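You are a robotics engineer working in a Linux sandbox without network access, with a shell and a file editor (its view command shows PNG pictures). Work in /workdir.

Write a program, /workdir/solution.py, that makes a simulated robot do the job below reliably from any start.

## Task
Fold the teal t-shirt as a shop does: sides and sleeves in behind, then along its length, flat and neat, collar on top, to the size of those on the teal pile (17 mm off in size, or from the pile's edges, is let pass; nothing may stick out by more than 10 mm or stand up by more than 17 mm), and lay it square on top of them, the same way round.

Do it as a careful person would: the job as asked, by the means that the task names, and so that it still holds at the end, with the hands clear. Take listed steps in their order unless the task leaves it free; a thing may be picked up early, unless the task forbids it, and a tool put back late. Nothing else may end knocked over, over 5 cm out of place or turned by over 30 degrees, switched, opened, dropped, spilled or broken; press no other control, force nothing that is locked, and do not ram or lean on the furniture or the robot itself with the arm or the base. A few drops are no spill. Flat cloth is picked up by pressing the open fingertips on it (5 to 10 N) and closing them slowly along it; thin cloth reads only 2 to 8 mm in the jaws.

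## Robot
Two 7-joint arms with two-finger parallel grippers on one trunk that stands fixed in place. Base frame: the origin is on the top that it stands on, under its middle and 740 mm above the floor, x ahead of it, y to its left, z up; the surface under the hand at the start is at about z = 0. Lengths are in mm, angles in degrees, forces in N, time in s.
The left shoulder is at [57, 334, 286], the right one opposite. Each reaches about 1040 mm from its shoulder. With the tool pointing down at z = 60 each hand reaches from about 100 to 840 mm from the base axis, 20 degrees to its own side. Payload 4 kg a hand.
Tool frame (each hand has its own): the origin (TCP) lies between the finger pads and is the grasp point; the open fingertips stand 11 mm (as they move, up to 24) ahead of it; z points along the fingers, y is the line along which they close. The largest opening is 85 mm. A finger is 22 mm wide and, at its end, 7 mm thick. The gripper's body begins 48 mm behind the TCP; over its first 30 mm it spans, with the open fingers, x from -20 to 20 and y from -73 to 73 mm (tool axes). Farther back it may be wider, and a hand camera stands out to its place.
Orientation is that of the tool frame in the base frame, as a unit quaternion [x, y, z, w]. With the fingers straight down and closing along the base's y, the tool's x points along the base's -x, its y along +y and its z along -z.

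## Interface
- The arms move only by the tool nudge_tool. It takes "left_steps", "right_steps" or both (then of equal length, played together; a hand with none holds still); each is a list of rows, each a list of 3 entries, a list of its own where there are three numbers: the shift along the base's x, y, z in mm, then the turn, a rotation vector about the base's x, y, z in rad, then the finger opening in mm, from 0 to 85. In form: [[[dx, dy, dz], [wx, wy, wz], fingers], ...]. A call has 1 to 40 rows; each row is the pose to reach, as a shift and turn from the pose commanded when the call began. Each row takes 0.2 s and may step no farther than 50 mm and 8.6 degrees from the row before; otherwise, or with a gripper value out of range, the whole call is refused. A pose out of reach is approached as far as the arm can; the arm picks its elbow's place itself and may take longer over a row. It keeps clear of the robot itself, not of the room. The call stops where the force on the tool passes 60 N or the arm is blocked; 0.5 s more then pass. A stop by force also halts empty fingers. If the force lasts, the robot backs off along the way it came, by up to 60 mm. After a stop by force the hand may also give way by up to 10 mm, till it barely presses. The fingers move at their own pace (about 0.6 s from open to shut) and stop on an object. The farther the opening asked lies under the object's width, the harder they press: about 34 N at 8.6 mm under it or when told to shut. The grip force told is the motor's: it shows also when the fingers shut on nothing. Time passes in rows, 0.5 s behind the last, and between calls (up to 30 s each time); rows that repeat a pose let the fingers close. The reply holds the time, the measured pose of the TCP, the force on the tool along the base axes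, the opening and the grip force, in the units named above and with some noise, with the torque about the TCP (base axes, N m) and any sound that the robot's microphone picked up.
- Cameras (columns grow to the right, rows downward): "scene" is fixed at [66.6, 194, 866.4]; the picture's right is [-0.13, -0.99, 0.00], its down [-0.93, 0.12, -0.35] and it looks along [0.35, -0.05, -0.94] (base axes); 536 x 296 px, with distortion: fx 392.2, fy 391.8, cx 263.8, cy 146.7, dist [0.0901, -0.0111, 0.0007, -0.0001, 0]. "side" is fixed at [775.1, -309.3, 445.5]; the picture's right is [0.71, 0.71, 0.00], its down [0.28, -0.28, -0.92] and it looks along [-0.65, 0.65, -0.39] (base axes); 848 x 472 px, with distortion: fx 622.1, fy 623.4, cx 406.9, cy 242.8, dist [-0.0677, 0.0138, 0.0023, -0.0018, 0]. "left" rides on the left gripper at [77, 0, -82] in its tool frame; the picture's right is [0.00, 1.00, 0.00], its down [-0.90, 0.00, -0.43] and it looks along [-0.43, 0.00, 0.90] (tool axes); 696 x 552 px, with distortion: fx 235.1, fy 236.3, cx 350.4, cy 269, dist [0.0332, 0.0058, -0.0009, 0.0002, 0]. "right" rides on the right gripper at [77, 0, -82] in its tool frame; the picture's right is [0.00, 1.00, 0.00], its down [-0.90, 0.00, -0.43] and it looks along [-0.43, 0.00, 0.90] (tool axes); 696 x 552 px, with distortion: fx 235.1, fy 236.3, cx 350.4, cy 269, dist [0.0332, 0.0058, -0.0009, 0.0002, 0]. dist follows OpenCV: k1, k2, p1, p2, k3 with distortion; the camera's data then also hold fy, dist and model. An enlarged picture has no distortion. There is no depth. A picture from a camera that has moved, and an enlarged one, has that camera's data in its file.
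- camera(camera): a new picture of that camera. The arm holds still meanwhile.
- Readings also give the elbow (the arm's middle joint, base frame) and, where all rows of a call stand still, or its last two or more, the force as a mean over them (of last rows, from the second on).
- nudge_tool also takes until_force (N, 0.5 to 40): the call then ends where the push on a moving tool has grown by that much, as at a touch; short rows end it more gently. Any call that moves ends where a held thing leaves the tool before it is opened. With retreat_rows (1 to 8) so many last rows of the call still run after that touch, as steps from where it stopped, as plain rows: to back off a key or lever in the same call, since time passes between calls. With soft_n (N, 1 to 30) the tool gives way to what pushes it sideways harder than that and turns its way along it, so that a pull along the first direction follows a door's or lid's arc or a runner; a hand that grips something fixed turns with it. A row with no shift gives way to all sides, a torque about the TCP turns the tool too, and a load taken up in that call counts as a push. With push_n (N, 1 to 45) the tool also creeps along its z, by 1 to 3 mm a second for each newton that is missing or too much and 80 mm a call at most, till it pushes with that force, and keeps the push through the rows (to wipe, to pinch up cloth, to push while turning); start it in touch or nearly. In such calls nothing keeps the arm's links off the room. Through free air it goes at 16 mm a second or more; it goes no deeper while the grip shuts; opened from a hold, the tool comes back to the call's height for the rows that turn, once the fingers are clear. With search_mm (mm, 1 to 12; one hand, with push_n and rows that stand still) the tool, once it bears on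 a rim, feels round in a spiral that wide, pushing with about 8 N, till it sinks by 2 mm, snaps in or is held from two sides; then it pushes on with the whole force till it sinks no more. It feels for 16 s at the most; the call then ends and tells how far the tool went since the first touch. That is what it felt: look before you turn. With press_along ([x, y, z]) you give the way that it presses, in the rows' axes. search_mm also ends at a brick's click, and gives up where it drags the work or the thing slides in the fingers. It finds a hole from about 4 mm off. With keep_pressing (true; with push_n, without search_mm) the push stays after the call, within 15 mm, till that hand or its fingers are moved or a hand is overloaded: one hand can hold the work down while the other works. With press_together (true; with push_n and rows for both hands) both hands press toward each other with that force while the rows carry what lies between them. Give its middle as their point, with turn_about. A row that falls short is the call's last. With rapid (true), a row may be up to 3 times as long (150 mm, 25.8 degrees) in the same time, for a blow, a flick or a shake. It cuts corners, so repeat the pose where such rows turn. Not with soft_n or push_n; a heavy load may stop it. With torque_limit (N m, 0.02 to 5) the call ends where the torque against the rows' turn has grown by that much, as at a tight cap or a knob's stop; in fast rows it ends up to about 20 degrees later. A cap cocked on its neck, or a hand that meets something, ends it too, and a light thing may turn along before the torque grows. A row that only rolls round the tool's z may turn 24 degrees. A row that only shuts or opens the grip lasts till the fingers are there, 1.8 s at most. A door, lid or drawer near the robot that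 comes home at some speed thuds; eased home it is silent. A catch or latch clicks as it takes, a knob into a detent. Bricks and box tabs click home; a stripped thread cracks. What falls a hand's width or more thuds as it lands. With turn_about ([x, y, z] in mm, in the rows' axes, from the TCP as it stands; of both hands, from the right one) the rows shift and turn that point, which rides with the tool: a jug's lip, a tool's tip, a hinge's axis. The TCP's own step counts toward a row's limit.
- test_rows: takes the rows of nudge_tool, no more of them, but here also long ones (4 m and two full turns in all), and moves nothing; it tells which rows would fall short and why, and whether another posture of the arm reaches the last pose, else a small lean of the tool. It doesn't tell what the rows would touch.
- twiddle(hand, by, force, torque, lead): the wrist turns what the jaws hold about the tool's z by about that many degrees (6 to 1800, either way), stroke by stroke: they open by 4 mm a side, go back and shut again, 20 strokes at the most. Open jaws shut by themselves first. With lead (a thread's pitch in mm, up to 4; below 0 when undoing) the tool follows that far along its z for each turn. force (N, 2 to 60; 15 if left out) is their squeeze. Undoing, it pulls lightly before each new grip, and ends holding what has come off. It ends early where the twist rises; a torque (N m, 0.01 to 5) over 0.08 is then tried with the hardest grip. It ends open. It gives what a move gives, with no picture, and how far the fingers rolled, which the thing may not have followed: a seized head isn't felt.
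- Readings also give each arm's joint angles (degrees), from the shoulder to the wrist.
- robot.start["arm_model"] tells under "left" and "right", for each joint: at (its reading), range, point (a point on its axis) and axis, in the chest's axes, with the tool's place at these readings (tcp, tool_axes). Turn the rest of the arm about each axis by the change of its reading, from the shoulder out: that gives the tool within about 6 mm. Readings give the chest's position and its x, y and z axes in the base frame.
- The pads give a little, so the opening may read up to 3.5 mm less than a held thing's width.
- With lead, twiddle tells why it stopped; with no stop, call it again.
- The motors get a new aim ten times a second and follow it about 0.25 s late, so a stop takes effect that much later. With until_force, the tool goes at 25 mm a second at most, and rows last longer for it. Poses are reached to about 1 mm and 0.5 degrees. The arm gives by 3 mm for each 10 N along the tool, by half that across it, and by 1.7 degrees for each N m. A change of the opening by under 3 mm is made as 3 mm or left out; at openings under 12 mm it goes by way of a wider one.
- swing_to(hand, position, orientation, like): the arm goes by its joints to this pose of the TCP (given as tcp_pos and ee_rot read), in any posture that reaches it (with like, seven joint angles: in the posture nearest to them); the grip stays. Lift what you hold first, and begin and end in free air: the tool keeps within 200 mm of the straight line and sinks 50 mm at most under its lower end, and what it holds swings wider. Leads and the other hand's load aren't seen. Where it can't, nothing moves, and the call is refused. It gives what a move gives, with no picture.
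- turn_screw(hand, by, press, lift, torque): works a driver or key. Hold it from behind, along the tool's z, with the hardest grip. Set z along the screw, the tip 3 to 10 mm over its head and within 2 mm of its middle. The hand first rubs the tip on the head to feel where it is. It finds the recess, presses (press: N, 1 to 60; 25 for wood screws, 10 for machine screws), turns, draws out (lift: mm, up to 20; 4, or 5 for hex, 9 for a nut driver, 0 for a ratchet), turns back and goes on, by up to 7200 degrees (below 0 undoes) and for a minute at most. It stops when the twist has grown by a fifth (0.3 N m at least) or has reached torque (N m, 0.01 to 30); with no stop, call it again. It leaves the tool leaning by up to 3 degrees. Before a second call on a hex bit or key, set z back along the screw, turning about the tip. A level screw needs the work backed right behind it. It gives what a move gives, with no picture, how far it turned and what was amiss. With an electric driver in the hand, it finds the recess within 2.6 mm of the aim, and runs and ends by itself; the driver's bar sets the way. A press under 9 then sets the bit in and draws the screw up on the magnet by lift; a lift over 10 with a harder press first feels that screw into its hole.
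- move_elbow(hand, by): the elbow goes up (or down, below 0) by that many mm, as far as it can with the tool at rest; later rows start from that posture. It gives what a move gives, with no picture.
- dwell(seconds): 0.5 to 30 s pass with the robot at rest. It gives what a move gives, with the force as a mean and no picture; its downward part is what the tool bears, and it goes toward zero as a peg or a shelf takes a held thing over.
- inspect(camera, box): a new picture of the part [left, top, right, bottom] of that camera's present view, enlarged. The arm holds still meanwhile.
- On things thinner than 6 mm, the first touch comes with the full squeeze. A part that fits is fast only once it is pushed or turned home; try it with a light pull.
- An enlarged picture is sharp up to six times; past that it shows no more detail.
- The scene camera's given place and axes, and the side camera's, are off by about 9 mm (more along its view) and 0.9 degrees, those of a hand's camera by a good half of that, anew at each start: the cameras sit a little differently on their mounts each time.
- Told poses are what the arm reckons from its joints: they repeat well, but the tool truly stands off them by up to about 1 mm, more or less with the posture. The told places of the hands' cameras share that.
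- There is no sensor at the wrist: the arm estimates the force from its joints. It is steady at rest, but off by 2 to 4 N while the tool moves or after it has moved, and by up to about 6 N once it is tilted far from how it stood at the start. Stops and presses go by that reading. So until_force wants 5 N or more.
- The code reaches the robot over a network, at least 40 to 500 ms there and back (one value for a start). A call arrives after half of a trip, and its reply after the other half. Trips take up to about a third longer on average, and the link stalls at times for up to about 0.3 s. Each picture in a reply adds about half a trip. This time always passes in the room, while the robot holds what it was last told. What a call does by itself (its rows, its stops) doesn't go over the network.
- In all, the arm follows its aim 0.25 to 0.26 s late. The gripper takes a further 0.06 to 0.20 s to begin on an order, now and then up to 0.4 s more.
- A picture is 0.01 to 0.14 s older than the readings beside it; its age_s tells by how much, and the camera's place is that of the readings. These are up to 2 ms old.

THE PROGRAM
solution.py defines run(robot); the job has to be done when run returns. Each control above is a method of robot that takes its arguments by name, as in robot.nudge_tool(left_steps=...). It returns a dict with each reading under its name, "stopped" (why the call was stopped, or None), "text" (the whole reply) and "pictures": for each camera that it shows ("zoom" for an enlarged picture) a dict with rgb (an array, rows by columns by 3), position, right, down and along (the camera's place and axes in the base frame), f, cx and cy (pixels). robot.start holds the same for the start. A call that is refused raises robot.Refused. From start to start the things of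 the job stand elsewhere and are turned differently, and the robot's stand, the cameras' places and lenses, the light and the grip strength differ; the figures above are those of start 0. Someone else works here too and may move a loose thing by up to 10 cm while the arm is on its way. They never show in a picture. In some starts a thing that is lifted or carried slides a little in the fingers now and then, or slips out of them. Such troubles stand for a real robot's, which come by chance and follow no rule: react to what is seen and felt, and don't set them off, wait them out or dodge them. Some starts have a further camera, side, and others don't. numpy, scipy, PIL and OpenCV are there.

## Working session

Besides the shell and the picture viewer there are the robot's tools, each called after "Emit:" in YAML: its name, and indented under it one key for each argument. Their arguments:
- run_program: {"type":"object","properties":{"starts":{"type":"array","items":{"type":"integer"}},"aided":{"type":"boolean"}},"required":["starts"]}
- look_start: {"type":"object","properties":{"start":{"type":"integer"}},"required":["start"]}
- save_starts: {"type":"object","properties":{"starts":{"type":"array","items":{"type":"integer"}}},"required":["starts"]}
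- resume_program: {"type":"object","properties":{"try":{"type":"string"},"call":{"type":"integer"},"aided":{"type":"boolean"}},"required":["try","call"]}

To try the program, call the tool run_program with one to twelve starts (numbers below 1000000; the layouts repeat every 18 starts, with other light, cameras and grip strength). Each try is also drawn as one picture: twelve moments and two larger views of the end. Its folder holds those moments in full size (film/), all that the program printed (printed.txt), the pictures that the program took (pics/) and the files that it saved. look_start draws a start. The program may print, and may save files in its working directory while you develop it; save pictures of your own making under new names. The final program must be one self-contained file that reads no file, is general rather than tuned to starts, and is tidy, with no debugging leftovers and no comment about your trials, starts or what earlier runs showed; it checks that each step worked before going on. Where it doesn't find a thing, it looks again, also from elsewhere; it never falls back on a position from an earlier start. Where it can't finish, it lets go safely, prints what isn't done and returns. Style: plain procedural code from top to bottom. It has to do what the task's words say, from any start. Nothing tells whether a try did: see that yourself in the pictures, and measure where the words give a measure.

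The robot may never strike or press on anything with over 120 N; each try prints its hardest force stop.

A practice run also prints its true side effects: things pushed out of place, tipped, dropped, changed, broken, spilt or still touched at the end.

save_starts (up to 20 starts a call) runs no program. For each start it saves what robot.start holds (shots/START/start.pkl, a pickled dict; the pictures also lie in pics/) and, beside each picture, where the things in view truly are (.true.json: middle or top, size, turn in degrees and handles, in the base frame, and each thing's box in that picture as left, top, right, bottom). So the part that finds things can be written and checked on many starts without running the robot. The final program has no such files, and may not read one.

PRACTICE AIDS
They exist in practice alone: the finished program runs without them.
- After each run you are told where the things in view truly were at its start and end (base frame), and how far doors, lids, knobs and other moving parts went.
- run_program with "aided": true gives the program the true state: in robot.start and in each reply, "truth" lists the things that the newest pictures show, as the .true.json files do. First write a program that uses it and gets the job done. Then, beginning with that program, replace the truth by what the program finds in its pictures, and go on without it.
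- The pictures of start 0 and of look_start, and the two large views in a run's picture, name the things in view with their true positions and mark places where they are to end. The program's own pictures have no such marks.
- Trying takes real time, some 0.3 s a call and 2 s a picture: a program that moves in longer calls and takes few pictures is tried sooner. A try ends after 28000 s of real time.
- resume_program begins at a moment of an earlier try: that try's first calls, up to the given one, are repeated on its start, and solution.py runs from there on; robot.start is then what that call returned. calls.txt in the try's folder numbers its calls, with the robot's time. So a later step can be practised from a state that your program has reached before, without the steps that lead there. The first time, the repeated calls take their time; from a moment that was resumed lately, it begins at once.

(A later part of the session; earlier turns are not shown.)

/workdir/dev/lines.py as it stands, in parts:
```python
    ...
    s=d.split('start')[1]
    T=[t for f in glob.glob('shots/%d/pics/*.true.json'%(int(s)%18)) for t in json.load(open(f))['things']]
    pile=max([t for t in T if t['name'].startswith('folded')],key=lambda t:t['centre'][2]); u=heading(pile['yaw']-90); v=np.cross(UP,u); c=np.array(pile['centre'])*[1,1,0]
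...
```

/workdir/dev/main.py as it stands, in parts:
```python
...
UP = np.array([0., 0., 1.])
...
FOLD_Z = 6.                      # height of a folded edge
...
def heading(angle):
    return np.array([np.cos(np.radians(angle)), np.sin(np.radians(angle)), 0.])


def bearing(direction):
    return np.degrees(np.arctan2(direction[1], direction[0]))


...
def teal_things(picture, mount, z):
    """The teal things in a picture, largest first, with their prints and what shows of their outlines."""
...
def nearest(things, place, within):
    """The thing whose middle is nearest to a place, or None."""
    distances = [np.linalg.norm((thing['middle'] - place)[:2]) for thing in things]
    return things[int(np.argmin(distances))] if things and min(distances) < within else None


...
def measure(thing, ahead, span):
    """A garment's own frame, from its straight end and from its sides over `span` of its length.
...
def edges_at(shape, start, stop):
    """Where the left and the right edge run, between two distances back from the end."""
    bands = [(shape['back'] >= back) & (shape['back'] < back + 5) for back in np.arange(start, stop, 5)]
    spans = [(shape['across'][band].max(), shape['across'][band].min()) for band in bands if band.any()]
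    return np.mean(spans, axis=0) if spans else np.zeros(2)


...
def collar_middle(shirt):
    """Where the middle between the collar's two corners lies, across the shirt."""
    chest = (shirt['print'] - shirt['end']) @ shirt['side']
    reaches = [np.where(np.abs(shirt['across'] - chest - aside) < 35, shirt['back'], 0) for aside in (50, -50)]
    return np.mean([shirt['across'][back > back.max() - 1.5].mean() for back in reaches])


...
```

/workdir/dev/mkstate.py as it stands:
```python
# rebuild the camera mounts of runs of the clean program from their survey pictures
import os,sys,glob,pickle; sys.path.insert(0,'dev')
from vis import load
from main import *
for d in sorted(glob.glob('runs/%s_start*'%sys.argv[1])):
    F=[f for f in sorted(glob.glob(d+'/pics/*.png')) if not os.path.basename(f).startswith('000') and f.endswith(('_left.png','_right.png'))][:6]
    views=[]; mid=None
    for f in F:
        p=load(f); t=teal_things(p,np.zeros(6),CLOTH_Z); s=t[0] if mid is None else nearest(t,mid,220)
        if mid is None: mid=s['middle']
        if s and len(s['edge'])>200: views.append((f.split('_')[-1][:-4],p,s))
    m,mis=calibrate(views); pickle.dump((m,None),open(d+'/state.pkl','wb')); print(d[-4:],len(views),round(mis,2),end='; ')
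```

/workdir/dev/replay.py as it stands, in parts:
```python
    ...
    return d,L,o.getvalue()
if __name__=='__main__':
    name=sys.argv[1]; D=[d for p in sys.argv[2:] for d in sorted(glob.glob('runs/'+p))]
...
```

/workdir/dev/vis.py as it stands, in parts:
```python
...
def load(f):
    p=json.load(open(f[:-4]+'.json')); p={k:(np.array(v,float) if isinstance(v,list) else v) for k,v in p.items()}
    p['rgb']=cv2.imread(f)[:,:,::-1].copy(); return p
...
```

Emit:
run_program:
  starts: [10810,10812,10813,10814,10815,10816,10817,10818,10819,10820,10821,10822]

```text
start 10810: the program ran to its end; ended at 306 s after 111 calls; force stops 0; side effects: none; picture: runs/054_start10810/film.png
truly, at the start (base frame, mm): teal t-shirt middle [301.0, 80.0, 2.0], its own corners (two of the hem, then the upper outer ends) [[515.0, -108.0, 2.0], [547.0, 223.0, 2.0], [211.0, 342.0, 3.0], [163.0, -161.0, 3.0]], the middle of its top edge [99.0, 99.0, 2.0], 100% lying open; folded teal t-shirt middle [317.0, -397.0, 31.0], turned 102.0 degrees; folded teal t-shirt middle [303.0, -398.0, 10.0], turned 99.0 degrees
truly, at the end (base frame, mm): teal t-shirt middle [322.0, -396.0, 53.0], its own corners (two of the hem, then the upper outer ends) [[228.0, -425.0, 54.0], [211.0, -391.0, 50.0], [290.0, -470.0, 55.0], [265.0, -376.0, 51.0]], the middle of its top edge [217.0, -421.0, 54.0], 27% lying open; folded teal t-shirt middle [317.0, -397.0, 31.0], turned 102.0 degrees; folded teal t-shirt middle [303.0, -398.0, 10.0], turned 99.0 degrees
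The shirt is folded and lies square on the pile.

start 10812: the program ran to its end; ended at 310 s after 105 calls; force stops 0; side effects: none; picture: runs/054_start10812/film.png
truly, at the start (base frame, mm): teal t-shirt middle [355.0, 99.0, 2.0], its own corners (two of the hem, then the upper outer ends) [[605.0, -38.0, 2.0], [565.0, 292.0, 2.0], [212.0, 336.0, 2.0], [272.0, -165.0, 3.0]], the middle of its top edge [154.0, 75.0, 2.0], 100% lying open; folded teal t-shirt middle [339.0, -390.0, 31.0], turned 92.0 degrees; folded teal t-shirt middle [328.0, -383.0, 10.0], turned 89.0 degrees
truly, at the end (base frame, mm): teal t-shirt middle [350.0, -390.0, 53.0], its own corners (two of the hem, then the upper outer ends) [[248.0, -403.0, 51.0], [254.0, -385.0, 53.0], [304.0, -445.0, 57.0], [302.0, -378.0, 52.0]], the middle of its top edge [241.0, -386.0, 53.0], 28% lying open; folded teal t-shirt middle [339.0, -390.0, 31.0], turned 92.0 degrees; folded teal t-shirt middle [328.0, -383.0, 10.0], turned 89.0 degrees
The shirt is folded and lies square on the pile.

start 10813: the program ran to its end; ended at 305 s after 105 calls; force stops 0; side effects: none; picture: runs/054_start10813/film.png
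truly, at the start (base frame, mm): teal t-shirt middle [361.0, 96.0, 2.0], its own corners (two of the hem, then the upper outer ends) [[607.0, -47.0, 2.0], [576.0, 284.0, 2.0], [223.0, 336.0, 3.0], [271.0, -166.0, 3.0]], the middle of its top edge [159.0, 77.0, 2.0], 100% lying open; folded teal t-shirt middle [328.0, -420.0, 31.0], turned 91.0 degrees; folded teal t-shirt middle [317.0, -412.0, 10.0], turned 89.0 degrees
truly, at the end (base frame, mm): teal t-shirt middle [336.0, -423.0, 53.0], its own corners (two of the hem, then the upper outer ends) [[248.0, -437.0, 50.0], [237.0, -417.0, 53.0], [290.0, -476.0, 63.0], [283.0, -405.0, 52.0]], the middle of its top edge [227.0, -423.0, 53.0], 28% lying open; folded teal t-shirt middle [328.0, -420.0, 31.0], turned 91.0 degrees; folded teal t-shirt middle [317.0, -412.0, 10.0], turned 89.0 degrees
The shirt is folded and lies square on the pile.

start 10814: the program ran to its end; ended at 318 s after 111 calls; force stops 0; side effects: none; picture: runs/054_start10814/film.png
truly, at the start (base frame, mm): teal t-shirt middle [344.0, 73.0, 2.0], its own corners (two of the hem, then the upper outer ends) [[584.0, -81.0, 2.0], [566.0, 251.0, 2.0], [216.0, 318.0, 3.0], [243.0, -186.0, 3.0]], the middle of its top edge [141.0, 62.0, 2.0], 100% lying open; folded teal t-shirt middle [378.0, -401.0, 31.0], turned 122.0 degrees; folded teal t-shirt middle [366.0, -397.0, 10.0], turned 119.0 degrees
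truly, at the end (base frame, mm): teal t-shirt middle [388.0, -396.0, 52.0], its own corners (two of the hem, then the upper outer ends) [[297.0, -449.0, 50.0], [284.0, -430.0, 51.0], [386.0, -469.0, 57.0], [333.0, -383.0, 50.0]], the middle of its top edge [300.0, -456.0, 58.0], 27% lying open; folded teal t-shirt middle [378.0, -401.0, 31.0], turned 122.0 degrees; folded teal t-shirt middle [366.0, -397.0, 10.0], turned 119.0 degrees
The shirt is folded and lies square on the pile.

start 10815: the program ran to its end; ended at 295 s after 105 calls; force stops 0; side effects: none; picture: runs/054_start10815/film.png
truly, at the start (base frame, mm): teal t-shirt middle [386.0, 96.0, 2.0], its own corners (two of the hem, then the upper outer ends) [[623.0, -64.0, 2.0], [612.0, 269.0, 2.0], [264.0, 344.0, 3.0], [279.0, -160.0, 3.0]], the middle of its top edge [183.0, 89.0, 2.0], 100% lying open; folded teal t-shirt middle [390.0, -340.0, 31.0], turned 104.0 degrees; folded teal t-shirt middle [377.0, -341.0, 10.0], turned 101.0 degrees
truly, at the end (base frame, mm): teal t-shirt middle [399.0, -339.0, 53.0], its own corners (two of the hem, then the upper outer ends) [[297.0, -372.0, 51.0], [299.0, -351.0, 54.0], [364.0, -409.0, 58.0], [364.0, -321.0, 50.0]], the middle of its top edge [295.0, -369.0, 55.0], 26% lying open; folded teal t-shirt middle [390.0, -340.0, 31.0], turned 104.0 degrees; folded teal t-shirt middle [377.0, -341.0, 10.0], turned 101.0 degrees
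The shirt is folded and lies square on the pile.

start 10816: the program ran to its end; ended at 299 s after 105 calls; force stops 0; side effects: none; picture: runs/054_start10816/film.png
truly, at the start (base frame, mm): teal t-shirt middle [381.0, 65.0, 2.0], its own corners (two of the hem, then the upper outer ends) [[619.0, -92.0, 2.0], [606.0, 240.0, 2.0], [256.0, 312.0, 3.0], [276.0, -192.0, 3.0]], the middle of its top edge [178.0, 57.0, 2.0], 100% lying open; folded teal t-shirt middle [337.0, -411.0, 31.0], turned 95.0 degrees; folded teal t-shirt middle [323.0, -407.0, 10.0], turned 92.0 degrees
truly, at the end (base frame, mm): teal t-shirt middle [344.0, -411.0, 52.0], its own corners (two of the hem, then the upper outer ends) [[259.0, -429.0, 57.0], [246.0, -392.0, 47.0], [271.0, -446.0, 57.0], [284.0, -389.0, 52.0]], the middle of its top edge [236.0, -429.0, 44.0], 29% lying open; folded teal t-shirt middle [337.0, -411.0, 31.0], turned 95.0 degrees; folded teal t-shirt middle [323.0, -407.0, 10.0], turned 92.0 degrees
Not done as asked: the shirt lies on the pile, but its width is +24 mm off the pile's

start 10817: the program ran to its end; ended at 337 s after 111 calls; force stops 0; side effects: none; picture: runs/054_start10817/film.png
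truly, at the start (base frame, mm): teal t-shirt middle [322.0, 71.0, 2.0], its own corners (two of the hem, then the upper outer ends) [[509.0, -144.0, 2.0], [586.0, 180.0, 2.0], [269.0, 343.0, 3.0], [152.0, -147.0, 3.0]], the middle of its top edge [125.0, 118.0, 2.0], 100% lying open; folded teal t-shirt middle [326.0, -382.0, 31.0], turned 65.0 degrees; folded teal t-shirt middle [322.0, -376.0, 10.0], turned 63.0 degrees
truly, at the end (base frame, mm): teal t-shirt middle [334.0, -391.0, 53.0], its own corners (two of the hem, then the upper outer ends) [[242.0, -363.0, 47.0], [248.0, -331.0, 57.0], [273.0, -437.0, 54.0], [292.0, -355.0, 55.0]], the middle of its top edge [234.0, -347.0, 60.0], 27% lying open; folded teal t-shirt middle [326.0, -382.0, 31.0], turned 65.0 degrees; folded teal t-shirt middle [322.0, -376.0, 10.0], turned 63.0 degrees
The shirt is folded and lies square on the pile.

start 10818: the program ran to its end; ended at 298 s after 105 calls; force stops 0; side effects: none; picture: runs/054_start10818/film.png
truly, at the start (base frame, mm): teal t-shirt middle [371.0, 119.0, 2.0], its own corners (two of the hem, then the upper outer ends) [[597.0, -55.0, 2.0], [608.0, 278.0, 2.0], [264.0, 375.0, 3.0], [248.0, -129.0, 3.0]], the middle of its top edge [168.0, 126.0, 2.0], 100% lying open; folded teal t-shirt middle [419.0, -300.0, 31.0], turned 110.0 degrees; folded teal t-shirt middle [406.0, -299.0, 10.0], turned 107.0 degrees
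truly, at the end (base frame, mm): teal t-shirt middle [429.0, -290.0, 52.0], its own corners (two of the hem, then the upper outer ends) [[341.0, -332.0, 48.0], [325.0, -302.0, 47.0], [369.0, -347.0, 54.0], [386.0, -278.0, 58.0]], the middle of its top edge [329.0, -322.0, 50.0], 27% lying open; folded teal t-shirt middle [419.0, -300.0, 31.0], turned 110.0 degrees; folded teal t-shirt middle [406.0, -299.0, 10.0], turned 107.0 degrees
The shirt is folded and lies square on the pile.

start 10819: the program ran to its end; ended at 352 s after 111 calls; force stops 0; side effects: none; picture: runs/054_start10819/film.png
truly, at the start (base frame, mm): teal t-shirt middle [301.0, 131.0, 2.0], its own corners (two of the hem, then the upper outer ends) [[541.0, -24.0, 2.0], [524.0, 308.0, 2.0], [174.0, 377.0, 3.0], [199.0, -127.0, 3.0]], the middle of its top edge [98.0, 120.0, 2.0], 100% lying open; folded teal t-shirt middle [351.0, -311.0, 31.0], turned 80.0 degrees; folded teal t-shirt middle [343.0, -297.0, 10.0], turned 77.0 degrees
truly, at the end (base frame, mm): teal t-shirt middle [362.0, -314.0, 54.0], its own corners (two of the hem, then the upper outer ends) [[269.0, -317.0, 46.0], [265.0, -289.0, 57.0], [306.0, -356.0, 57.0], [321.0, -290.0, 49.0]], the middle of its top edge [256.0, -289.0, 58.0], 26% lying open; folded teal t-shirt middle [351.0, -311.0, 31.0], turned 80.0 degrees; folded teal t-shirt middle [343.0, -297.0, 10.0], turned 77.0 degrees
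The shirt is folded and lies square on the pile.

start 10820: the program ran to its end; ended at 345 s after 111 calls; force stops 0; side effects: none; picture: runs/054_start10820/film.png
truly, at the start (base frame, mm): teal t-shirt middle [339.0, 79.0, 2.0], its own corners (two of the hem, then the upper outer ends) [[542.0, -121.0, 2.0], [593.0, 208.0, 2.0], [265.0, 346.0, 3.0], [187.0, -153.0, 3.0]], the middle of its top edge [138.0, 110.0, 2.0], 100% lying open; folded teal t-shirt middle [336.0, -401.0, 31.0], turned 86.0 degrees; folded teal t-shirt middle [326.0, -388.0, 10.0], turned 84.0 degrees
truly, at the end (base frame, mm): teal t-shirt middle [345.0, -401.0, 54.0], its own corners (two of the hem, then the upper outer ends) [[250.0, -415.0, 47.0], [243.0, -371.0, 51.0], [288.0, -454.0, 58.0], [310.0, -380.0, 58.0]], the middle of its top edge [236.0, -396.0, 56.0], 27% lying open; folded teal t-shirt middle [336.0, -401.0, 31.0], turned 86.0 degrees; folded teal t-shirt middle [326.0, -388.0, 10.0], turned 84.0 degrees
The shirt is folded and lies square on the pile.

start 10821: the program ran to its end; ended at 310 s after 105 calls; force stops 0; side effects: none; picture: runs/054_start10821/film.png
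truly, at the start (base frame, mm): teal t-shirt middle [387.0, 34.0, 2.0], its own corners (two of the hem, then the upper outer ends) [[614.0, -139.0, 2.0], [623.0, 194.0, 2.0], [279.0, 289.0, 3.0], [266.0, -215.0, 3.0]], the middle of its top edge [184.0, 39.0, 2.0], 100% lying open; folded teal t-shirt middle [342.0, -345.0, 31.0], turned 117.0 degrees; folded teal t-shirt middle [330.0, -340.0, 10.0], turned 115.0 degrees
truly, at the end (base frame, mm): teal t-shirt middle [350.0, -342.0, 52.0], its own corners (two of the hem, then the upper outer ends) [[267.0, -401.0, 45.0], [242.0, -368.0, 51.0], [333.0, -416.0, 57.0], [292.0, -340.0, 52.0]], the middle of its top edge [253.0, -391.0, 56.0], 28% lying open; folded teal t-shirt middle [342.0, -345.0, 31.0], turned 117.0 degrees; folded teal t-shirt middle [330.0, -340.0, 10.0], turned 115.0 degrees
The shirt is folded and lies square on the pile.

start 10822: the program ran to its end; ended at 315 s after 111 calls; force stops 0; side effects: none; picture: runs/054_start10822/film.png
truly, at the start (base frame, mm): teal t-shirt middle [322.0, 60.0, 2.0], its own corners (two of the hem, then the upper outer ends) [[537.0, -128.0, 2.0], [568.0, 204.0, 2.0], [231.0, 322.0, 3.0], [184.0, -181.0, 3.0]], the middle of its top edge [120.0, 79.0, 2.0], 100% lying open; folded teal t-shirt middle [313.0, -357.0, 31.0], turned 65.0 degrees; folded teal t-shirt middle [308.0, -351.0, 10.0], turned 62.0 degrees
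truly, at the end (base frame, mm): teal t-shirt middle [318.0, -362.0, 52.0], its own corners (two of the hem, then the upper outer ends) [[227.0, -332.0, 44.0], [229.0, -292.0, 51.0], [247.0, -387.0, 58.0], [288.0, -336.0, 56.0]], the middle of its top edge [223.0, -313.0, 55.0], 27% lying open; folded teal t-shirt middle [313.0, -357.0, 31.0], turned 65.0 degrees; folded teal t-shirt middle [308.0, -351.0, 10.0], turned 62.0 degrees
The shirt is folded and lies square on the pile.
```

```bash
cd /workdir; python3 dev/mkstate.py 054; echo; python3 dev/extent.py 054; python3 dev/final_view.py /tmp/f.png 054; python3 dev/stripw.py 054
```

```text
0810 6 0.0; 0812 6 0.01; 0813 6 0.0; 0814 6 0.0; 0815 6 0.0; 0816 6 0.0; 0817 6 0.0; 0818 6 0.0; 0819 6 0.0; 0820 6 0.0; 0821 6 0.0; 0822 6 0.0; 
 10810   109  -130  -111    93   -96   240   188   164   176   188    -1    -2
 10812   117  -120  -104   100   -94   237   195   175   186   192     2     4
 10813   113  -125  -106    95  -105   238   200   178   190   198    -2    -4
 10814   119  -120  -103    94  -102   239   196   170   182   193    -1    -3
 10815   115  -119  -106    94   -95   234   188   171   178   188    -1    -0
 10816   118  -121  -103   104  -106   239   210   170   192   208    -2    -1
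 10817   119  -123  -109    85  -103   241   188   171   181   185    -4    -8
 10818   122  -110   -94   108   -90   232   198   173   188   194     1    10
 10819   116  -117  -107    95   -96   234   191   177   184   190    -3     0
 10820   117  -124  -107    99   -99   241   198   172   186   197     4     0
 10821   115  -122  -108    98  -103   237   200   170   187   196    -0    -0
 10822   113  -125  -108   102   -99   238   201   172   186   195    -1     4
        fold  tips  neck  left right     L     W    wF    wM    wS    cF    cS
   054   116  -121  -105    97   -99   237   196   172   185   194    -1    -0
    sd   3.2   4.7   4.0   5.9   4.6   2.7   6.1   3.6   4.6   5.9   2.1   4.4
10810    85    84    83    84    87   169   166   164   166   172   188   188    -2
10812    89    93    84    93    87   171   171   171   171   180   195   192     4
10813    88    95    83    96    86   172   173   175   174   182   200   198    -4
10814    88    91    84    93    88   168   169   168   173   181   196   193    -3
10815    85    86    88    86    93   172   167   168   172   179   188   188    -0
10816    89    93    81    94    85   171   171   168   169   180   210   208    -1
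10817    88    92    83    93    87   174   173   172   173   180   188   185    -8
10818    85    88    85    90    87   166   168   167   169   177   198   194    10
10819    87    91    83    93    86   171   169   170   172   179   191   190     0
10820    88    94    82    96    84   172   171   171   172   180   198   197     0
10821    89    94    81    96    86   172   171   170   170   182   200   196    -0
10822    86    94    83    96    85   174   173   170   172   181   201   195     4
        r1    r2    l2    r3    l3    wH  w110    wF  w290    wS     W    fS    cS
mean    87    91    83    93    87   171   170   170   171   179   196   194     0
  sd   1.4   3.3   1.8   3.7   2.2   2.2   2.3   2.9   2.1   2.7   6.3   5.8   4.3
corW  0.48  0.60 -0.52  0.65 -0.60 -0.05  0.46  0.17 -0.00  0.46  1.00  0.96  0.26
```

View /tmp/f.png

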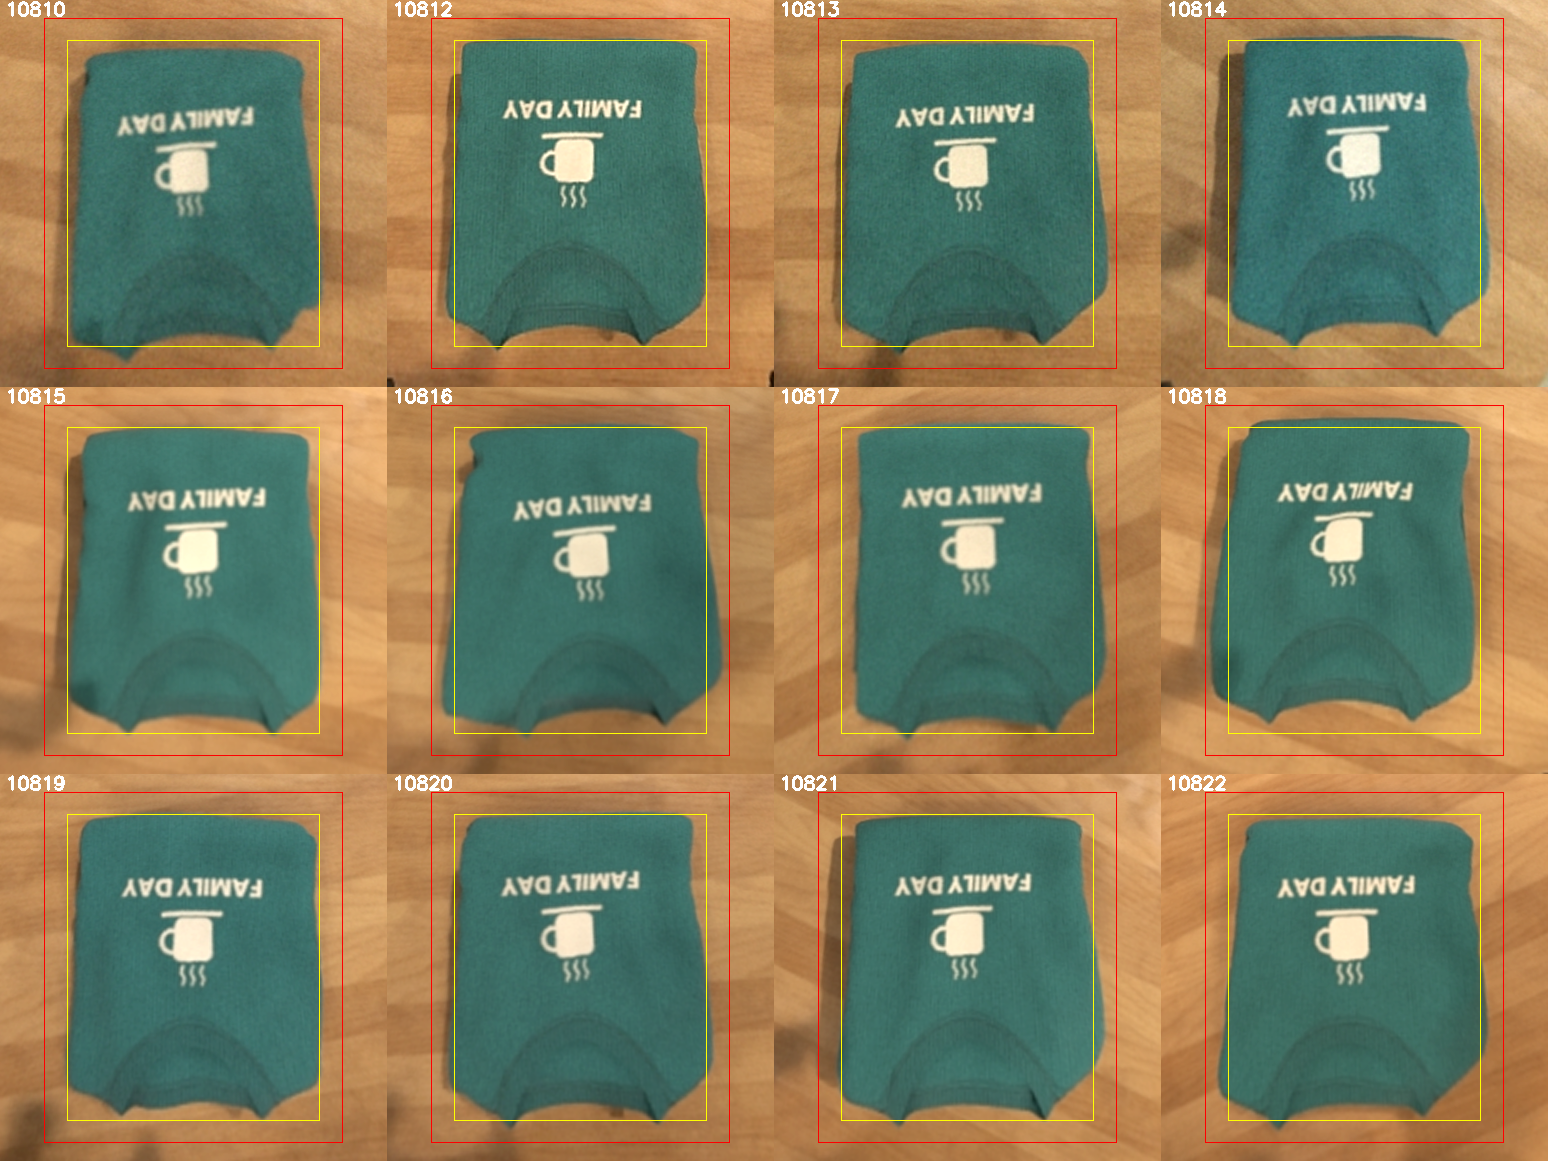

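```bash
cd /workdir && cat dev/stripw.py; cat dev/mkres2.py; cat dev/wrap.py; cat dev/setv.sh; ls runs | sed 's/_start.*//' | uniq -c | tail -30
```

```text
import sys,glob,pickle,subprocess,os; sys.path.insert(0,'dev')
from vis import load
from main import *
R=[]
for run in sys.argv[1:]:
    fin={l.split()[0]:list(map(float,l.split()[1:])) for l in subprocess.run(['python3','dev/extent.py',run],capture_output=True,text=True).stdout.split('\n') if l.split() and l.split()[0].isdigit()}
    for d in sorted(glob.glob('runs/%s_start*'%run)):
        s=d.split('start')[1]; m=pickle.load(open(d+'/state.pkl','rb'))[0]['left']; L=sorted(glob.glob(d+'/pics/*_left.png'))
        def sh(f,span):
            th=max(teal_things(load(f),m,FOLD_Z),key=lambda t:t['area']); return measure(th,th['middle']-th['print'],span)
        try: a,b,c=sh(L[-6],.5),sh(L[-4],.85),sh(L[-3],.85)
        except Exception as e: print(s,e); continue
        r=[]
        for st in (a,b,c):
            cm=collar_middle(st); Ln=st['length']
            l,rr=edges_at(st,Ln-70,Ln-45); r+=[cm-rr] if st is a else [cm-rr,l-cm]
        r+=[np.ptp(edges_at(c,x,x+20)) for x in (10,110,205,290,365)]
        f=fin[s]; r+=[f[6],f[9],f[11]]
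        R.append(r); print(s,*['%5.0f'%x for x in r])
R=np.array(R); print('    ',*['%5s'%x for x in 'r1 r2 l2 r3 l3 wH w110 wF w290 wS W fS cS'.split()])
print('mean',*['%5.0f'%x for x in R.mean(0)]); print('  sd',*['%5.1f'%x for x in R.std(0)]); print('corW',*['%5.2f'%x for x in np.corrcoef(R.T)[-3]])
# usage: mkres2.py exp.py run_dir...  builds solution.py for tries resumed just before the last pinch (clean runs)
import sys,pickle,base64,glob,os,zlib; sys.path.insert(0,'dev')
from vis import load
import main
from main import *
S={}
for d in sys.argv[2:]:
    D='runs/'+d
    mounts=pickle.load(open(D+'/state.pkl','rb'))[0]
    R=sorted(glob.glob(D+'/pics/*_right.png')); L=sorted(glob.glob(D+'/pics/*_left.png'))
    feed={'right':[load(R[-4]),load(R[-3])],'left':[load(L[-3])]}
    main.must_move=lambda *a,**k:None
    main.photograph=lambda r,h:feed[h].pop(0)
    st={'mounts':mounts,'shirt_place':np.array([360.,80,0])}
    pile=main.find_pile(None,st); strip=main.find_shirt(None,st,FOLD_Z,.85)
    T=[float(l.split()[1]) for l in open(D+'/calls.txt') if l[0].isdigit()]
    conv=lambda o:{k:(v.tolist() if isinstance(v,np.ndarray) else v if isinstance(v,dict) or v is None else float(v)) for k,v in o.items()}
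    S[d]=(conv(mounts),conv(pile),conv(strip),T); print(d,pile['length'],pile['top'],strip['length'])
src=open('dev/main.py').read()+open('dev/wrap.py').read()+'\n_VARIANTS={}\nimport pickle,base64,zlib\n_S=pickle.loads(zlib.decompress(base64.b64decode(%r)))\n'%base64.b64encode(zlib.compress(pickle.dumps(S,protocol=2)))
src+='''
def _resume(robot):
    t=robot.start['clock']; p=np.array(robot.start['left_tcp_pos'][:2])
    back=lambda o:{k:(np.array(v) if isinstance(v,list) else v) for k,v in o.items()}
    d=min(_S,key=lambda d:np.abs(np.array(_S[d][3])-t).min())
    m,pile,strip=map(back,_S[d][:3]); print(d)
    return _Proxy(robot),{'reading':robot.start,'mounts':m,'pile_place':pile['middle'],'shirt_place':strip['middle']},pile,strip
'''
open('solution.py','w').write(src+open(sys.argv[1]).read())


# ======== development wrapper
import time as _time
_STARTS = [[371,119],[301,131],[339,79],[387,34],[322,59],[324,143],[320,54],[352,103],[342,27],[299,94],[301,80],[370,96],[355,99],[361,96],[344,73],[386,96],[381,65],[322,71]]
def _log(*a):
    with open('log.txt', 'a') as f: print(*a, file=f)
class _Proxy:
    def __init__(s, robot): s.r = robot; s.start = robot.start; s.Refused = robot.Refused; s.truth = {}; s.n = 0; s.t0 = _time.time()
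    def __getattr__(s, name):
        def call(**kw):
            r = getattr(s.r, name)(**kw); s.n += 1
            for t in r.get('truth', []):
                if t['name'] == 'teal t-shirt': s.truth['shirt'] = t
                elif t['name'].startswith('folded') and t['centre'][2] > 20: s.truth['pile'] = t
            extra = [l for l in r['text'].split('\n') if not l.startswith(('left_', 'right_', 'chest', 'clock', 'left joints', 'right joints'))]
            if name == 'test_rows': _log(s.n, 'TEST', extra); return r
            if name == 'camera': _log(s.n, 'camera', kw); return r
            _log(s.n, name[:5], 't=%.1f' % r['clock'], *['| %s %.0f,%.0f,%.1f Fz%.1f gap %.1f/%.0f' % (h[0], *r[h + '_tcp_pos'], r[h + '_ft_force'][2], r[h + '_finger_gap'], r[h + '_gripper_force']) for h in HANDS], 'STOP ' + str(r['stopped']) if r['stopped'] else '', 'TEXT ' + str(extra) if extra else '')
            return r
        return call
def _trace(name, show):
    f = globals()[name]
    def g(*a, **k):
        out = f(*a, **k); _log('##', name, show(out, *a)); return out
    globals()[name] = g
def _r(v): return np.round(np.array(v, float), 1).tolist()
def _rel(P, o, u):
    P = np.array(P, float); return np.round(np.c_[(P - o) @ u, (P - o) @ np.cross(UP, u), P[:, 2]]).astype(int).tolist()
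def _shirt(o, robot, *a):
    T = robot.truth.get('shirt')
    return _r([*o['end'][:2], bearing(o['ahead']), o['length'], o['seen']]), 'widths', _r([np.ptp(edges_at(o, b, b + 40)) for b in (10, 190, 360)]), 'print', _r((o['print'] - o['end']) @ o['side']), (_rel(T['own_corners'] + [T['neck']], o['end'], o['ahead']), T['top_z']) if T else ''
def _pile(o, robot, *a):
    T = robot.truth.get('pile'); e = ''
    if T: e = _rel([o['end']], np.array(T['centre']), heading(T['yaw'] - 90)), _r(bearing(o['ahead']) - T['yaw'] + 90)
    return _r([*o['end'][:2], bearing(o['ahead']), o['length'], o['width'], o['top'], o['seen']]), e
def _end(o, robot, state, pile, *a):
    import pickle; pickle.dump((state['mounts'], pile), open('state.pkl', 'wb'))
    T = robot.truth.get('shirt'); P = robot.truth.get('pile')
    if not T or not P: return o
    c, u = np.array(P['centre']) * [1, 1, 0], heading(P['yaw'] - 90)
    return o, 'END', _rel(T['own_corners'] + [T['neck']], c, u), _rel(T['corners'], c, u), T['top_z'], round(_time.time() - robot.t0)
_trace('calibrate', lambda o, v: (len(v), _r(o[0]['left']), _r(o[0]['right']), round(o[1], 2)))
_trace('find_shirt', _shirt); _trace('find_pile', _pile); _trace('check_result', _end)
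_trace('still_there', lambda o, *a: o); _trace('fold_side', lambda o, *a: o)
_trace('pinch', lambda o, robot, state, *a: (o, [state['reading'][h + '_finger_gap'] for h in HANDS]))
_run = run
def run(robot):
    T = [t for t in robot.start.get('truth', []) if t['name'] == 'teal t-shirt']
    if T:
        k = int(np.argmin([np.hypot(T[0]['centre'][0] - a, T[0]['centre'][1] - b) for a, b in _STARTS]))
        globals().update(_VARIANTS.get(k, {})); _log('layout', k, _VARIANTS.get(k, {}))
    _run(_Proxy(robot))
cp /tmp/base_exp.py /workdir/solution.py; echo "VARIANT=dict($1)" >> /workdir/solution.py
     12 025
     12 026
     12 027
     12 028
     12 029
      1 030
      1 031
      1 032
      1 033
      1 034
      1 035
      1 036
      1 037
      1 038
     12 039
     12 040
      1 041
      1 042
      1 043
      1 044
      1 045
      1 046
      1 047
      1 048
      1 049
      1 050
      1 051
     12 052
     12 053
     12 054
```

```bash
cd /workdir && cat > dev/flare.py <<'E'
import sys,glob,pickle,os,json; sys.path.insert(0,'dev')
from vis import load
from main import *
from multiprocessing import Pool
cv2.setNumThreads(1)
def one(d):
  try:
    s=int(d.split('start')[1]); m=pickle.load(open(d+'/state.pkl','rb'))[0]; L=sorted(glob.glob(d+'/pics/*_left.png')); Rr=sorted(glob.glob(d+'/pics/*_right.png'))
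    T=[t for f in glob.glob('shots/%d/pics/*.true.json'%(s%18)) for t in json.load(open(f))['things']]
    pile=max([t for t in T if t['name'].startswith('folded')],key=lambda t:t['centre'][2])
    u=heading(pile['yaw']-90); v=np.cross(UP,u); c0=np.array(pile['centre'])*[1,1,0]
    def sh(f,span):
        th=max(teal_things(load(f),m['left'],FOLD_Z),key=lambda t:t['area']); return measure(th,th['middle']-th['print'],span)
    a,b,c=sh(L[-6],.5),sh(L[-4],.85),sh(L[-3],.85)
    r={}
    for n,st in zip('123',(a,b,c)):
        cm=collar_middle(st); Ln=st['length']
        l,rr=edges_at(st,Ln-70,Ln-45); r['r'+n]=cm-rr
        if n!='1': r['l'+n]=l-cm
    for n,x in zip(('wH','wF','w290','wS'),(10,205,290,365)): r[n]=np.ptp(edges_at(c,x,x+20))
    th=nearest(teal_things(load(Rr[-1]),m['right'],54),c0,150)
    o=th['outline']-c0; A,B=o@u,o@v
    f=dict(th,end=c0+130*u,side=v,back=130-A,across=B,length=(130-A).max())
    cm=collar_middle(f); l,rr=edges_at(f,f['length']-70,f['length']-45)
    r['r4']=cm-rr; r['l4']=l-cm; r['W']=np.ptp(B); r['cm']=cm; r['L']=np.ptp(A)
    r['yaw']=pile['yaw']-90; r['px']=c0[0]; r['py']=c0[1]; r['syaw']=bearing(c['ahead']); r['sy']=c['end'][1]; r['sx']=c['end'][0]; r['sL']=c['length']
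    r['calls']=len(open(d+'/calls.txt').readlines())
    return d,r
  except Exception as e: return d,None
if __name__=='__main__':
    D=[d for p in sys.argv[1:] for d in sorted(glob.glob('runs/%s_start*'%p))]
    R=[x for x in Pool(2).map(one,D,1) if x[1]]; pickle.dump(R,open('/tmp/flare.pkl','wb'))
E
OMP_NUM_THREADS=1 OPENBLAS_NUM_THREADS=1 python3 dev/flare.py 027 028 029 039 040 053 054; python3 - <<'E'
import pickle,numpy as np
R=pickle.load(open('/tmp/flare.pkl','rb'))
for d,r in R: r['dr']=r['r4']-r['r3']; r['dl']=r['l4']-r['l3']; r['roll']=r['r2']-r['r1']; r['lay']=int(d.split('start')[1])%18
K=list(R[0][1]); X=np.array([[r[k] for k in K] for d,r in R])
print(' '*15,*['%5s'%k for k in K])
for i in np.argsort(-X[:,K.index('W')])[list(range(14))+list(range(-8,0))]: print('%15s'%R[i][0][5:],*['%5.0f'%x for x in X[i]])
print('%15s'%'mean',*['%5.0f'%x for x in X.mean(0)]); print('%15s'%'sd',*['%5.1f'%x for x in X.std(0)])
C=np.corrcoef(X.T)
for k in ('W','r4','l4','dr','dl','roll'): print('%15s'%('cor '+k),*['%5.2f'%x for x in C[K.index(k)]])
for l in range(18): print(l,np.round(X[X[:,-1]==l][:,K.index('W')]),np.round(X[X[:,-1]==l][:,K.index('roll')]))
E
```

```text
                   r1    r2    l2    r3    l3    wH    wF  w290    wS    r4    l4     W    cm     L   yaw    px    py  syaw    sy    sx    sL calls    dr    dl  roll   lay
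  040_start7238    88    97    83    99    86   170   172   174   184   108   100   212     3   231    -4   335  -401    -9    -8   589   436   111    10    15     9     2
 054_start10816    89    93    81    94    85   171   168   169   180    95   112   210   -11   232     5   337  -411     2    55   609   429   105     1    27     4    16
  028_start5414    92    93    85    98    87   171   176   177   184   118    85   209    23   224    32   378  -401     4    67   600   432   111    20    -2     1    14
 053_start10800    91    97    81    97    90   175   176   177   187   104    98   206     2   232    20   419  -300    -2    27   598   434   105     7     8     6     0
  029_start5433    89    91    84    91    91   174   174   176   182   104    95   203     7   229    14   390  -340     2    55   613   437   105    13     4     2    15
 053_start10804    88    97    86    96    91   169   176   177   187    99   101   202    -5   224   -25   312  -357    -5    -1   597   433   111     3    10     9     4
  039_start7206    87    88    86    89    88   175   172   172   178    96   103   201    -1   229    27   312  -365     7    72   603   431   114     7    14     1     6
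  039_start7211    90    93    84    98    85   171   174   175   183   107    92   201     5   225     4   342  -350     3    68   599   432   105     9     7     3    11
 054_start10822    86    94    83    96    85   174   170   172   181    99    96   201     4   232   -25   312  -357    -3    11   596   433   111     3    11     7     4
  028_start5413    89    91    85    91    91   168   172   174   181   101    98   201     6   233     1   328  -420     6    87   595   438   105    10     7     2    13
  027_start5401    89    93    85    95    87   163   168   173   182    99   100   200    -2   233   -10   351  -311     4    70   602   434   111     4    13     4     1
 054_start10821    89    94    81    96    86   172   170   170   182    98    99   200    -2   231    27   342  -345    -1    17   618   434   105     3    13     5     3
  027_start5403    91    94    87    95    90   171   172   176   185   101    99   200    -3   233    27   342  -345    -2    19   615   437   105     6     8     4     3
  028_start5420    90    94    85    94    90   178   174   176   184    98   102   200    -4   229    -4   335  -401    -9    -1   593   436   111     4    12     4     2
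  027_start5408    96    83    94    87    95   177   171   173   182    89    97   187    -2   228   -14   312  -354     2    30   598   431   111     3     2   -13     8
  039_start7217    90    94    85    95    88   172   173   176   183    96    89   186     6   230   -25   326  -382   -13    -4   592   435   111     1     1     4    17
 053_start10806    86    80    85    84    86   148   162   160   170    92    91   185     2   227    27   312  -365     8    88   603   434   114     8     5    -6     6
  027_start5410    86    89    86    90    87   170   170   170   177    96    87   185     1   234    12   317  -397    -5    -0   606   433   111     6     0     3    10
  029_start5426    90    90    86    92    91   175   173   175   183    94    90   185     3   231   -14   312  -354     1    24   591   434   111     2    -1    -0     8
 053_start10803    88    90    86    91    91   169   171   174   182    93    91   184     2   228    27   342  -345    -1    18   615   434   105     2    -0     1     3
  039_start7212    88    92    84    93    89   166   172   174   182    93    89   184     4   226     2   339  -390     5    87   585   433   105     0     0     4    12
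 053_start10801    89    88    87    89    88   163   167   170   177    86    94   182    -9   233   -10   351  -311     2    65   602   437   111    -3     6    -1     1
           mean    89    91    85    93    88   171   171   173   181    97    96   195     1   230     2   347  -361    -0    42   599   434   109     5     7     2     8
             sd   2.1   3.7   2.3   3.7   2.5   5.7   3.8   3.5   3.9   5.5   4.8   5.9   7.4   2.9  17.8  34.1  37.9   5.2  30.1   9.4   2.1   3.1   4.2   5.1   4.0   5.3
          cor W  0.10  0.43 -0.23  0.45 -0.12  0.22  0.32  0.29  0.35  0.65  0.39  1.00  0.15 -0.00  0.06  0.02 -0.19 -0.08 -0.06  0.06 -0.00 -0.03  0.45  0.42  0.36 -0.01
         cor r4  0.12  0.61 -0.33  0.65 -0.19  0.21  0.48  0.47  0.49  1.00 -0.43  0.65  0.77 -0.10  0.04  0.11 -0.04 -0.03 -0.03 -0.11  0.10  0.01  0.74 -0.31  0.51 -0.09
         cor l4 -0.05 -0.20  0.15 -0.25  0.12  0.01 -0.20 -0.20 -0.15 -0.43  1.00  0.39 -0.75  0.13  0.04 -0.09 -0.14 -0.07 -0.05  0.22 -0.12 -0.03 -0.34  0.88 -0.16  0.06
         cor dr -0.03 -0.03 -0.10 -0.03 -0.03 -0.01  0.03  0.02 -0.04  0.74 -0.34  0.45  0.63 -0.24  0.16  0.06 -0.01  0.07  0.03 -0.09 -0.03  0.02  1.00 -0.31 -0.01 -0.09
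         cor dl -0.22 -0.15 -0.13 -0.11 -0.37 -0.17 -0.33 -0.40 -0.33 -0.31  0.88  0.42 -0.65  0.21  0.04 -0.06 -0.12 -0.04  0.00  0.18 -0.12 -0.07 -0.31  1.00 -0.03  0.02
       cor roll -0.37  0.86 -0.59  0.77 -0.25  0.20  0.46  0.48  0.58  0.51 -0.16  0.36  0.34  0.07 -0.07  0.11 -0.10 -0.20 -0.17 -0.14  0.03 -0.02 -0.01 -0.03  1.00 -0.09
0 [194. 194. 192. 191. 206. 198.] [ 7.  5.  2. -4.  6.  3.]
1 [200. 191. 197. 194. 182. 191.] [ 4.  2.  5. -0. -1.  4.]
2 [197. 200. 194. 212. 199. 198.] [7. 4. 4. 9. 8. 7.]
3 [200. 198. 188. 188. 184. 200.] [  4.   3.   3. -13.   1.   5.]
4 [199. 200. 194. 196. 202. 201.] [-3.  3.  3. -2.  9.  7.]
5 [193. 191. 188. 197. 191.] [0. 2. 3. 2. 8.]
6 [190. 197. 201. 185.] [-1.  3.  1. -6.]
7 [194. 191. 191. 194.] [1. 1. 3. 1.]
8 [187. 185. 188. 196.] [-13.  -0.   4.  -3.]
9 [198. 200. 193. 196.] [-4.  3.  7.  2.]
10 [185. 200. 197. 188.] [ 3.  4.  4. -1.]
11 [197. 199. 201. 192.] [ 2.  3.  3. -5.]
12 [189. 189. 184. 195.] [2. 1. 4. 5.]
13 [201. 197. 197. 200.] [2. 4. 2. 7.]
14 [209. 194. 193. 196.] [ 1.  9. -1.  3.]
15 [193. 203. 197. 188.] [-3.  2.  2.  1.]
16 [189. 197. 199. 210.] [ 3. -6.  3.  4.]
17 [198. 195. 186. 188.] [3. 1. 4. 4.]
```

```bash
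cd /workdir && tail -40 /tmp/base_exp.py | cut -c1-220; ls -t /tmp/*.py | head; cat runs/054_start10816/calls.txt | sed -n 62,106p | tr '\n' ';'; echo; head -5 runs/051_*/calls.txt; cat runs/051_*/printed.txt; ls runs/054_start10816/pics | grep png | tr '\n' ' '
```

```text
_VARIANTS={}
import pickle,base64,zlib
_S=pickle.loads(zlib.decompress(base64.b64decode(b'eJyE3XVAFUsXAHAsxO4uUOwiDMx7sRaTkLKQTkVYQBFFsVsBO8HWZ4EtovfardjY2IWK3fqd9Z71wxlm5v3xvvO982Pv3J3Z2bx74vLHhhs1cC9hZGRk0cJicESklxzZ2sraJjxfg9jw/A3cC0JiiJ9/ZHiBQeEFG0haE28/9

def _resume(robot):
    t=robot.start['clock']; p=np.array(robot.start['left_tcp_pos'][:2])
    back=lambda o:{k:(np.array(v) if isinstance(v,list) else v) for k,v in o.items()}
    d=min(_S,key=lambda d:np.abs(np.array(_S[d][3])-t).min())
    m,pile,strip=map(back,_S[d][:3]); print(d)
    return _Proxy(robot),{'reading':robot.start,'mounts':m,'pile_place':pile['middle'],'shirt_place':strip['middle']},pile,strip
def _tips(robot,state,tag):
    robot.camera(camera='scene'); l, r = (tip_pose(state, h)[0] for h in HANDS)
    T = robot.truth['shirt']; v = (l - r) * [1, 1, 0]; v /= np.linalg.norm(v); u = np.cross(v, UP); o = (l + r) / 2
    q = np.array(T['own_corners'] + [T['neck']]) - o
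    print(tag, np.round(np.c_[q @ u, q @ v, q[:, 2]]).astype(int).tolist())
def run(robot):
    robot,state,pile,strip=_resume(robot)
    V=dict(dict(lift=[(130,0,1)],top=0,step=36.,tuck=16.,carry=40.,wide=2),**VARIANT); print(VARIANT)
    globals()['TUCK']=V['tuck']
    line = strip['length'] - pile['length'] + LENGTH_SPREADING
    left, right = edges_at(strip, line - 40, line + 40)
    middle, ahead = place_on(strip, line, (left + right) / 2), strip['ahead']
    spread = (left - right) / 2 - PINCH_INSET; ridge=27.; w=V['wide']
    drop = strip['length'] - line - ridge
    lifted = hanging(middle+V['top']*ahead, ahead, pile['top'] + drop + 30, spread + w, 0, TUCK)
    carry, lay = way_to_pile(robot, state, lifted, pile, ridge, drop, spread + w)
    move(robot, state, [hanging(middle, ahead, 20, spread, 0)]+[hanging(middle+a*ahead, ahead, z, spread + w, 0, TUCK*t) for z,a,t in V['lift']]+[lifted], V['step'])
    _tips(robot,state,'hang')
    move(robot, state, carry[:1], V['carry']); photograph(robot,'left')
    move(robot, state, carry[1:], 40.)
    must_move(robot, state, lay, 36.)
    loose = in_place(state, 44, 4)
    clear = {hand: (tip + 36 * UP + 10 * pile['ahead'], turn, 44) for hand, (tip, turn, _) in loose.items()}
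    move(robot, state, [loose, loose, clear], 20.)
    must_move(robot, state, [hanging(place_on(pile, 40, 0), pile['ahead'], pile['top'] + 165, 110, 44)])
    move(robot, state, [dict(over_pile(pile), left=down_at(430, 100, 300, 90))])
    packet = nearest(teal_things(photograph(robot, 'right'), state['mounts']['right'], 56), pile['middle'], 120)
    back, across = (pile['end'] - packet['outline']) @ pile['ahead'], (packet['outline'] - pile['end']) @ pile['side']
    T=robot.truth['shirt']
    print('back %.0f %.0f'%(back.min(),back.max()),'L/R %.0f %.0f W %.0f'%(across.max(),across.min(),np.ptp(across)),'top',T['top_z'],_rel(T['own_corners']+[T['neck']],pile['end'],pile['ahead']))
/tmp/sens2.py
/tmp/sens.py
/tmp/st.py
/tmp/base_exp.py
/tmp/t.py
/tmp/v.py
62 168.0 s nudge_tool;63 173.0 s nudge_tool;64 174.0 s nudge_tool;65 176.2 s nudge_tool;66 181.2 s nudge_tool;67 186.2 s nudge_tool;68 191.0 s nudge_tool;69 192.0 s nudge_tool;70 195.0 s nudge_tool;71 195.1 s camera;72 197.2 s nudge_tool;73 197.3 s camera;74 200.5 s nudge_tool;75 200.6 s camera;76 206.2 s nudge_tool;77 206.3 s camera;78 207.0 s camera;79 208.8 s nudge_tool;80 210.2 s nudge_tool;81 217.4 s nudge_tool;82 217.5 s test_rows;83 220.7 s nudge_tool;84 224.7 s nudge_tool;85 224.8 s camera;86 227.0 s nudge_tool;87 229.6 s nudge_tool;88 231.8 s nudge_tool;89 233.7 s nudge_tool;90 236.8 s nudge_tool;91 238.7 s nudge_tool;92 244.3 s nudge_tool;93 250.3 s nudge_tool;94 255.7 s nudge_tool;95 261.7 s nudge_tool;96 267.2 s nudge_tool;97 272.0 s nudge_tool;98 277.2 s nudge_tool;99 282.4 s nudge_tool;100 287.9 s nudge_tool;101 292.7 s nudge_tool;102 296.1 s nudge_tool;103 297.1 s nudge_tool;104 298.3 s nudge_tool;105 298.4 s camera;
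1 8.0 s swing_to
2 17.8 s swing_to
3 18.7 s nudge_tool
4 18.8 s camera
5 22.7 s nudge_tool
040_start7238
{'tuck': 22.0, 'wide': -1}
hang [[54, -16, -179], [24, -2, -187], [-29, -58, -115], [15, 3, -134], [-20, 1, -186]]
back -2 229 L/R 95 -103 W 198 top 75.0 [[-188, -8, 47], [-205, 22, 55], [-148, -63, 60], [-153, 23, 57], [-210, -1, 60]]
000_left.png 000_right.png 000_scene.png 000_side.png 006_left.png 008_left.png 009_right.png 012_left.png 013_right.png 016_right.png 018_right.png 021_right.png 023_left.png 026_left.png 027_right.png 039_left.png 049_left.png 052_left.png 053_right.png 064_left.png 094_right.png 096_right.png 098_left.png 101_left.png 102_right.png 110_left.png 135_right.png 
```

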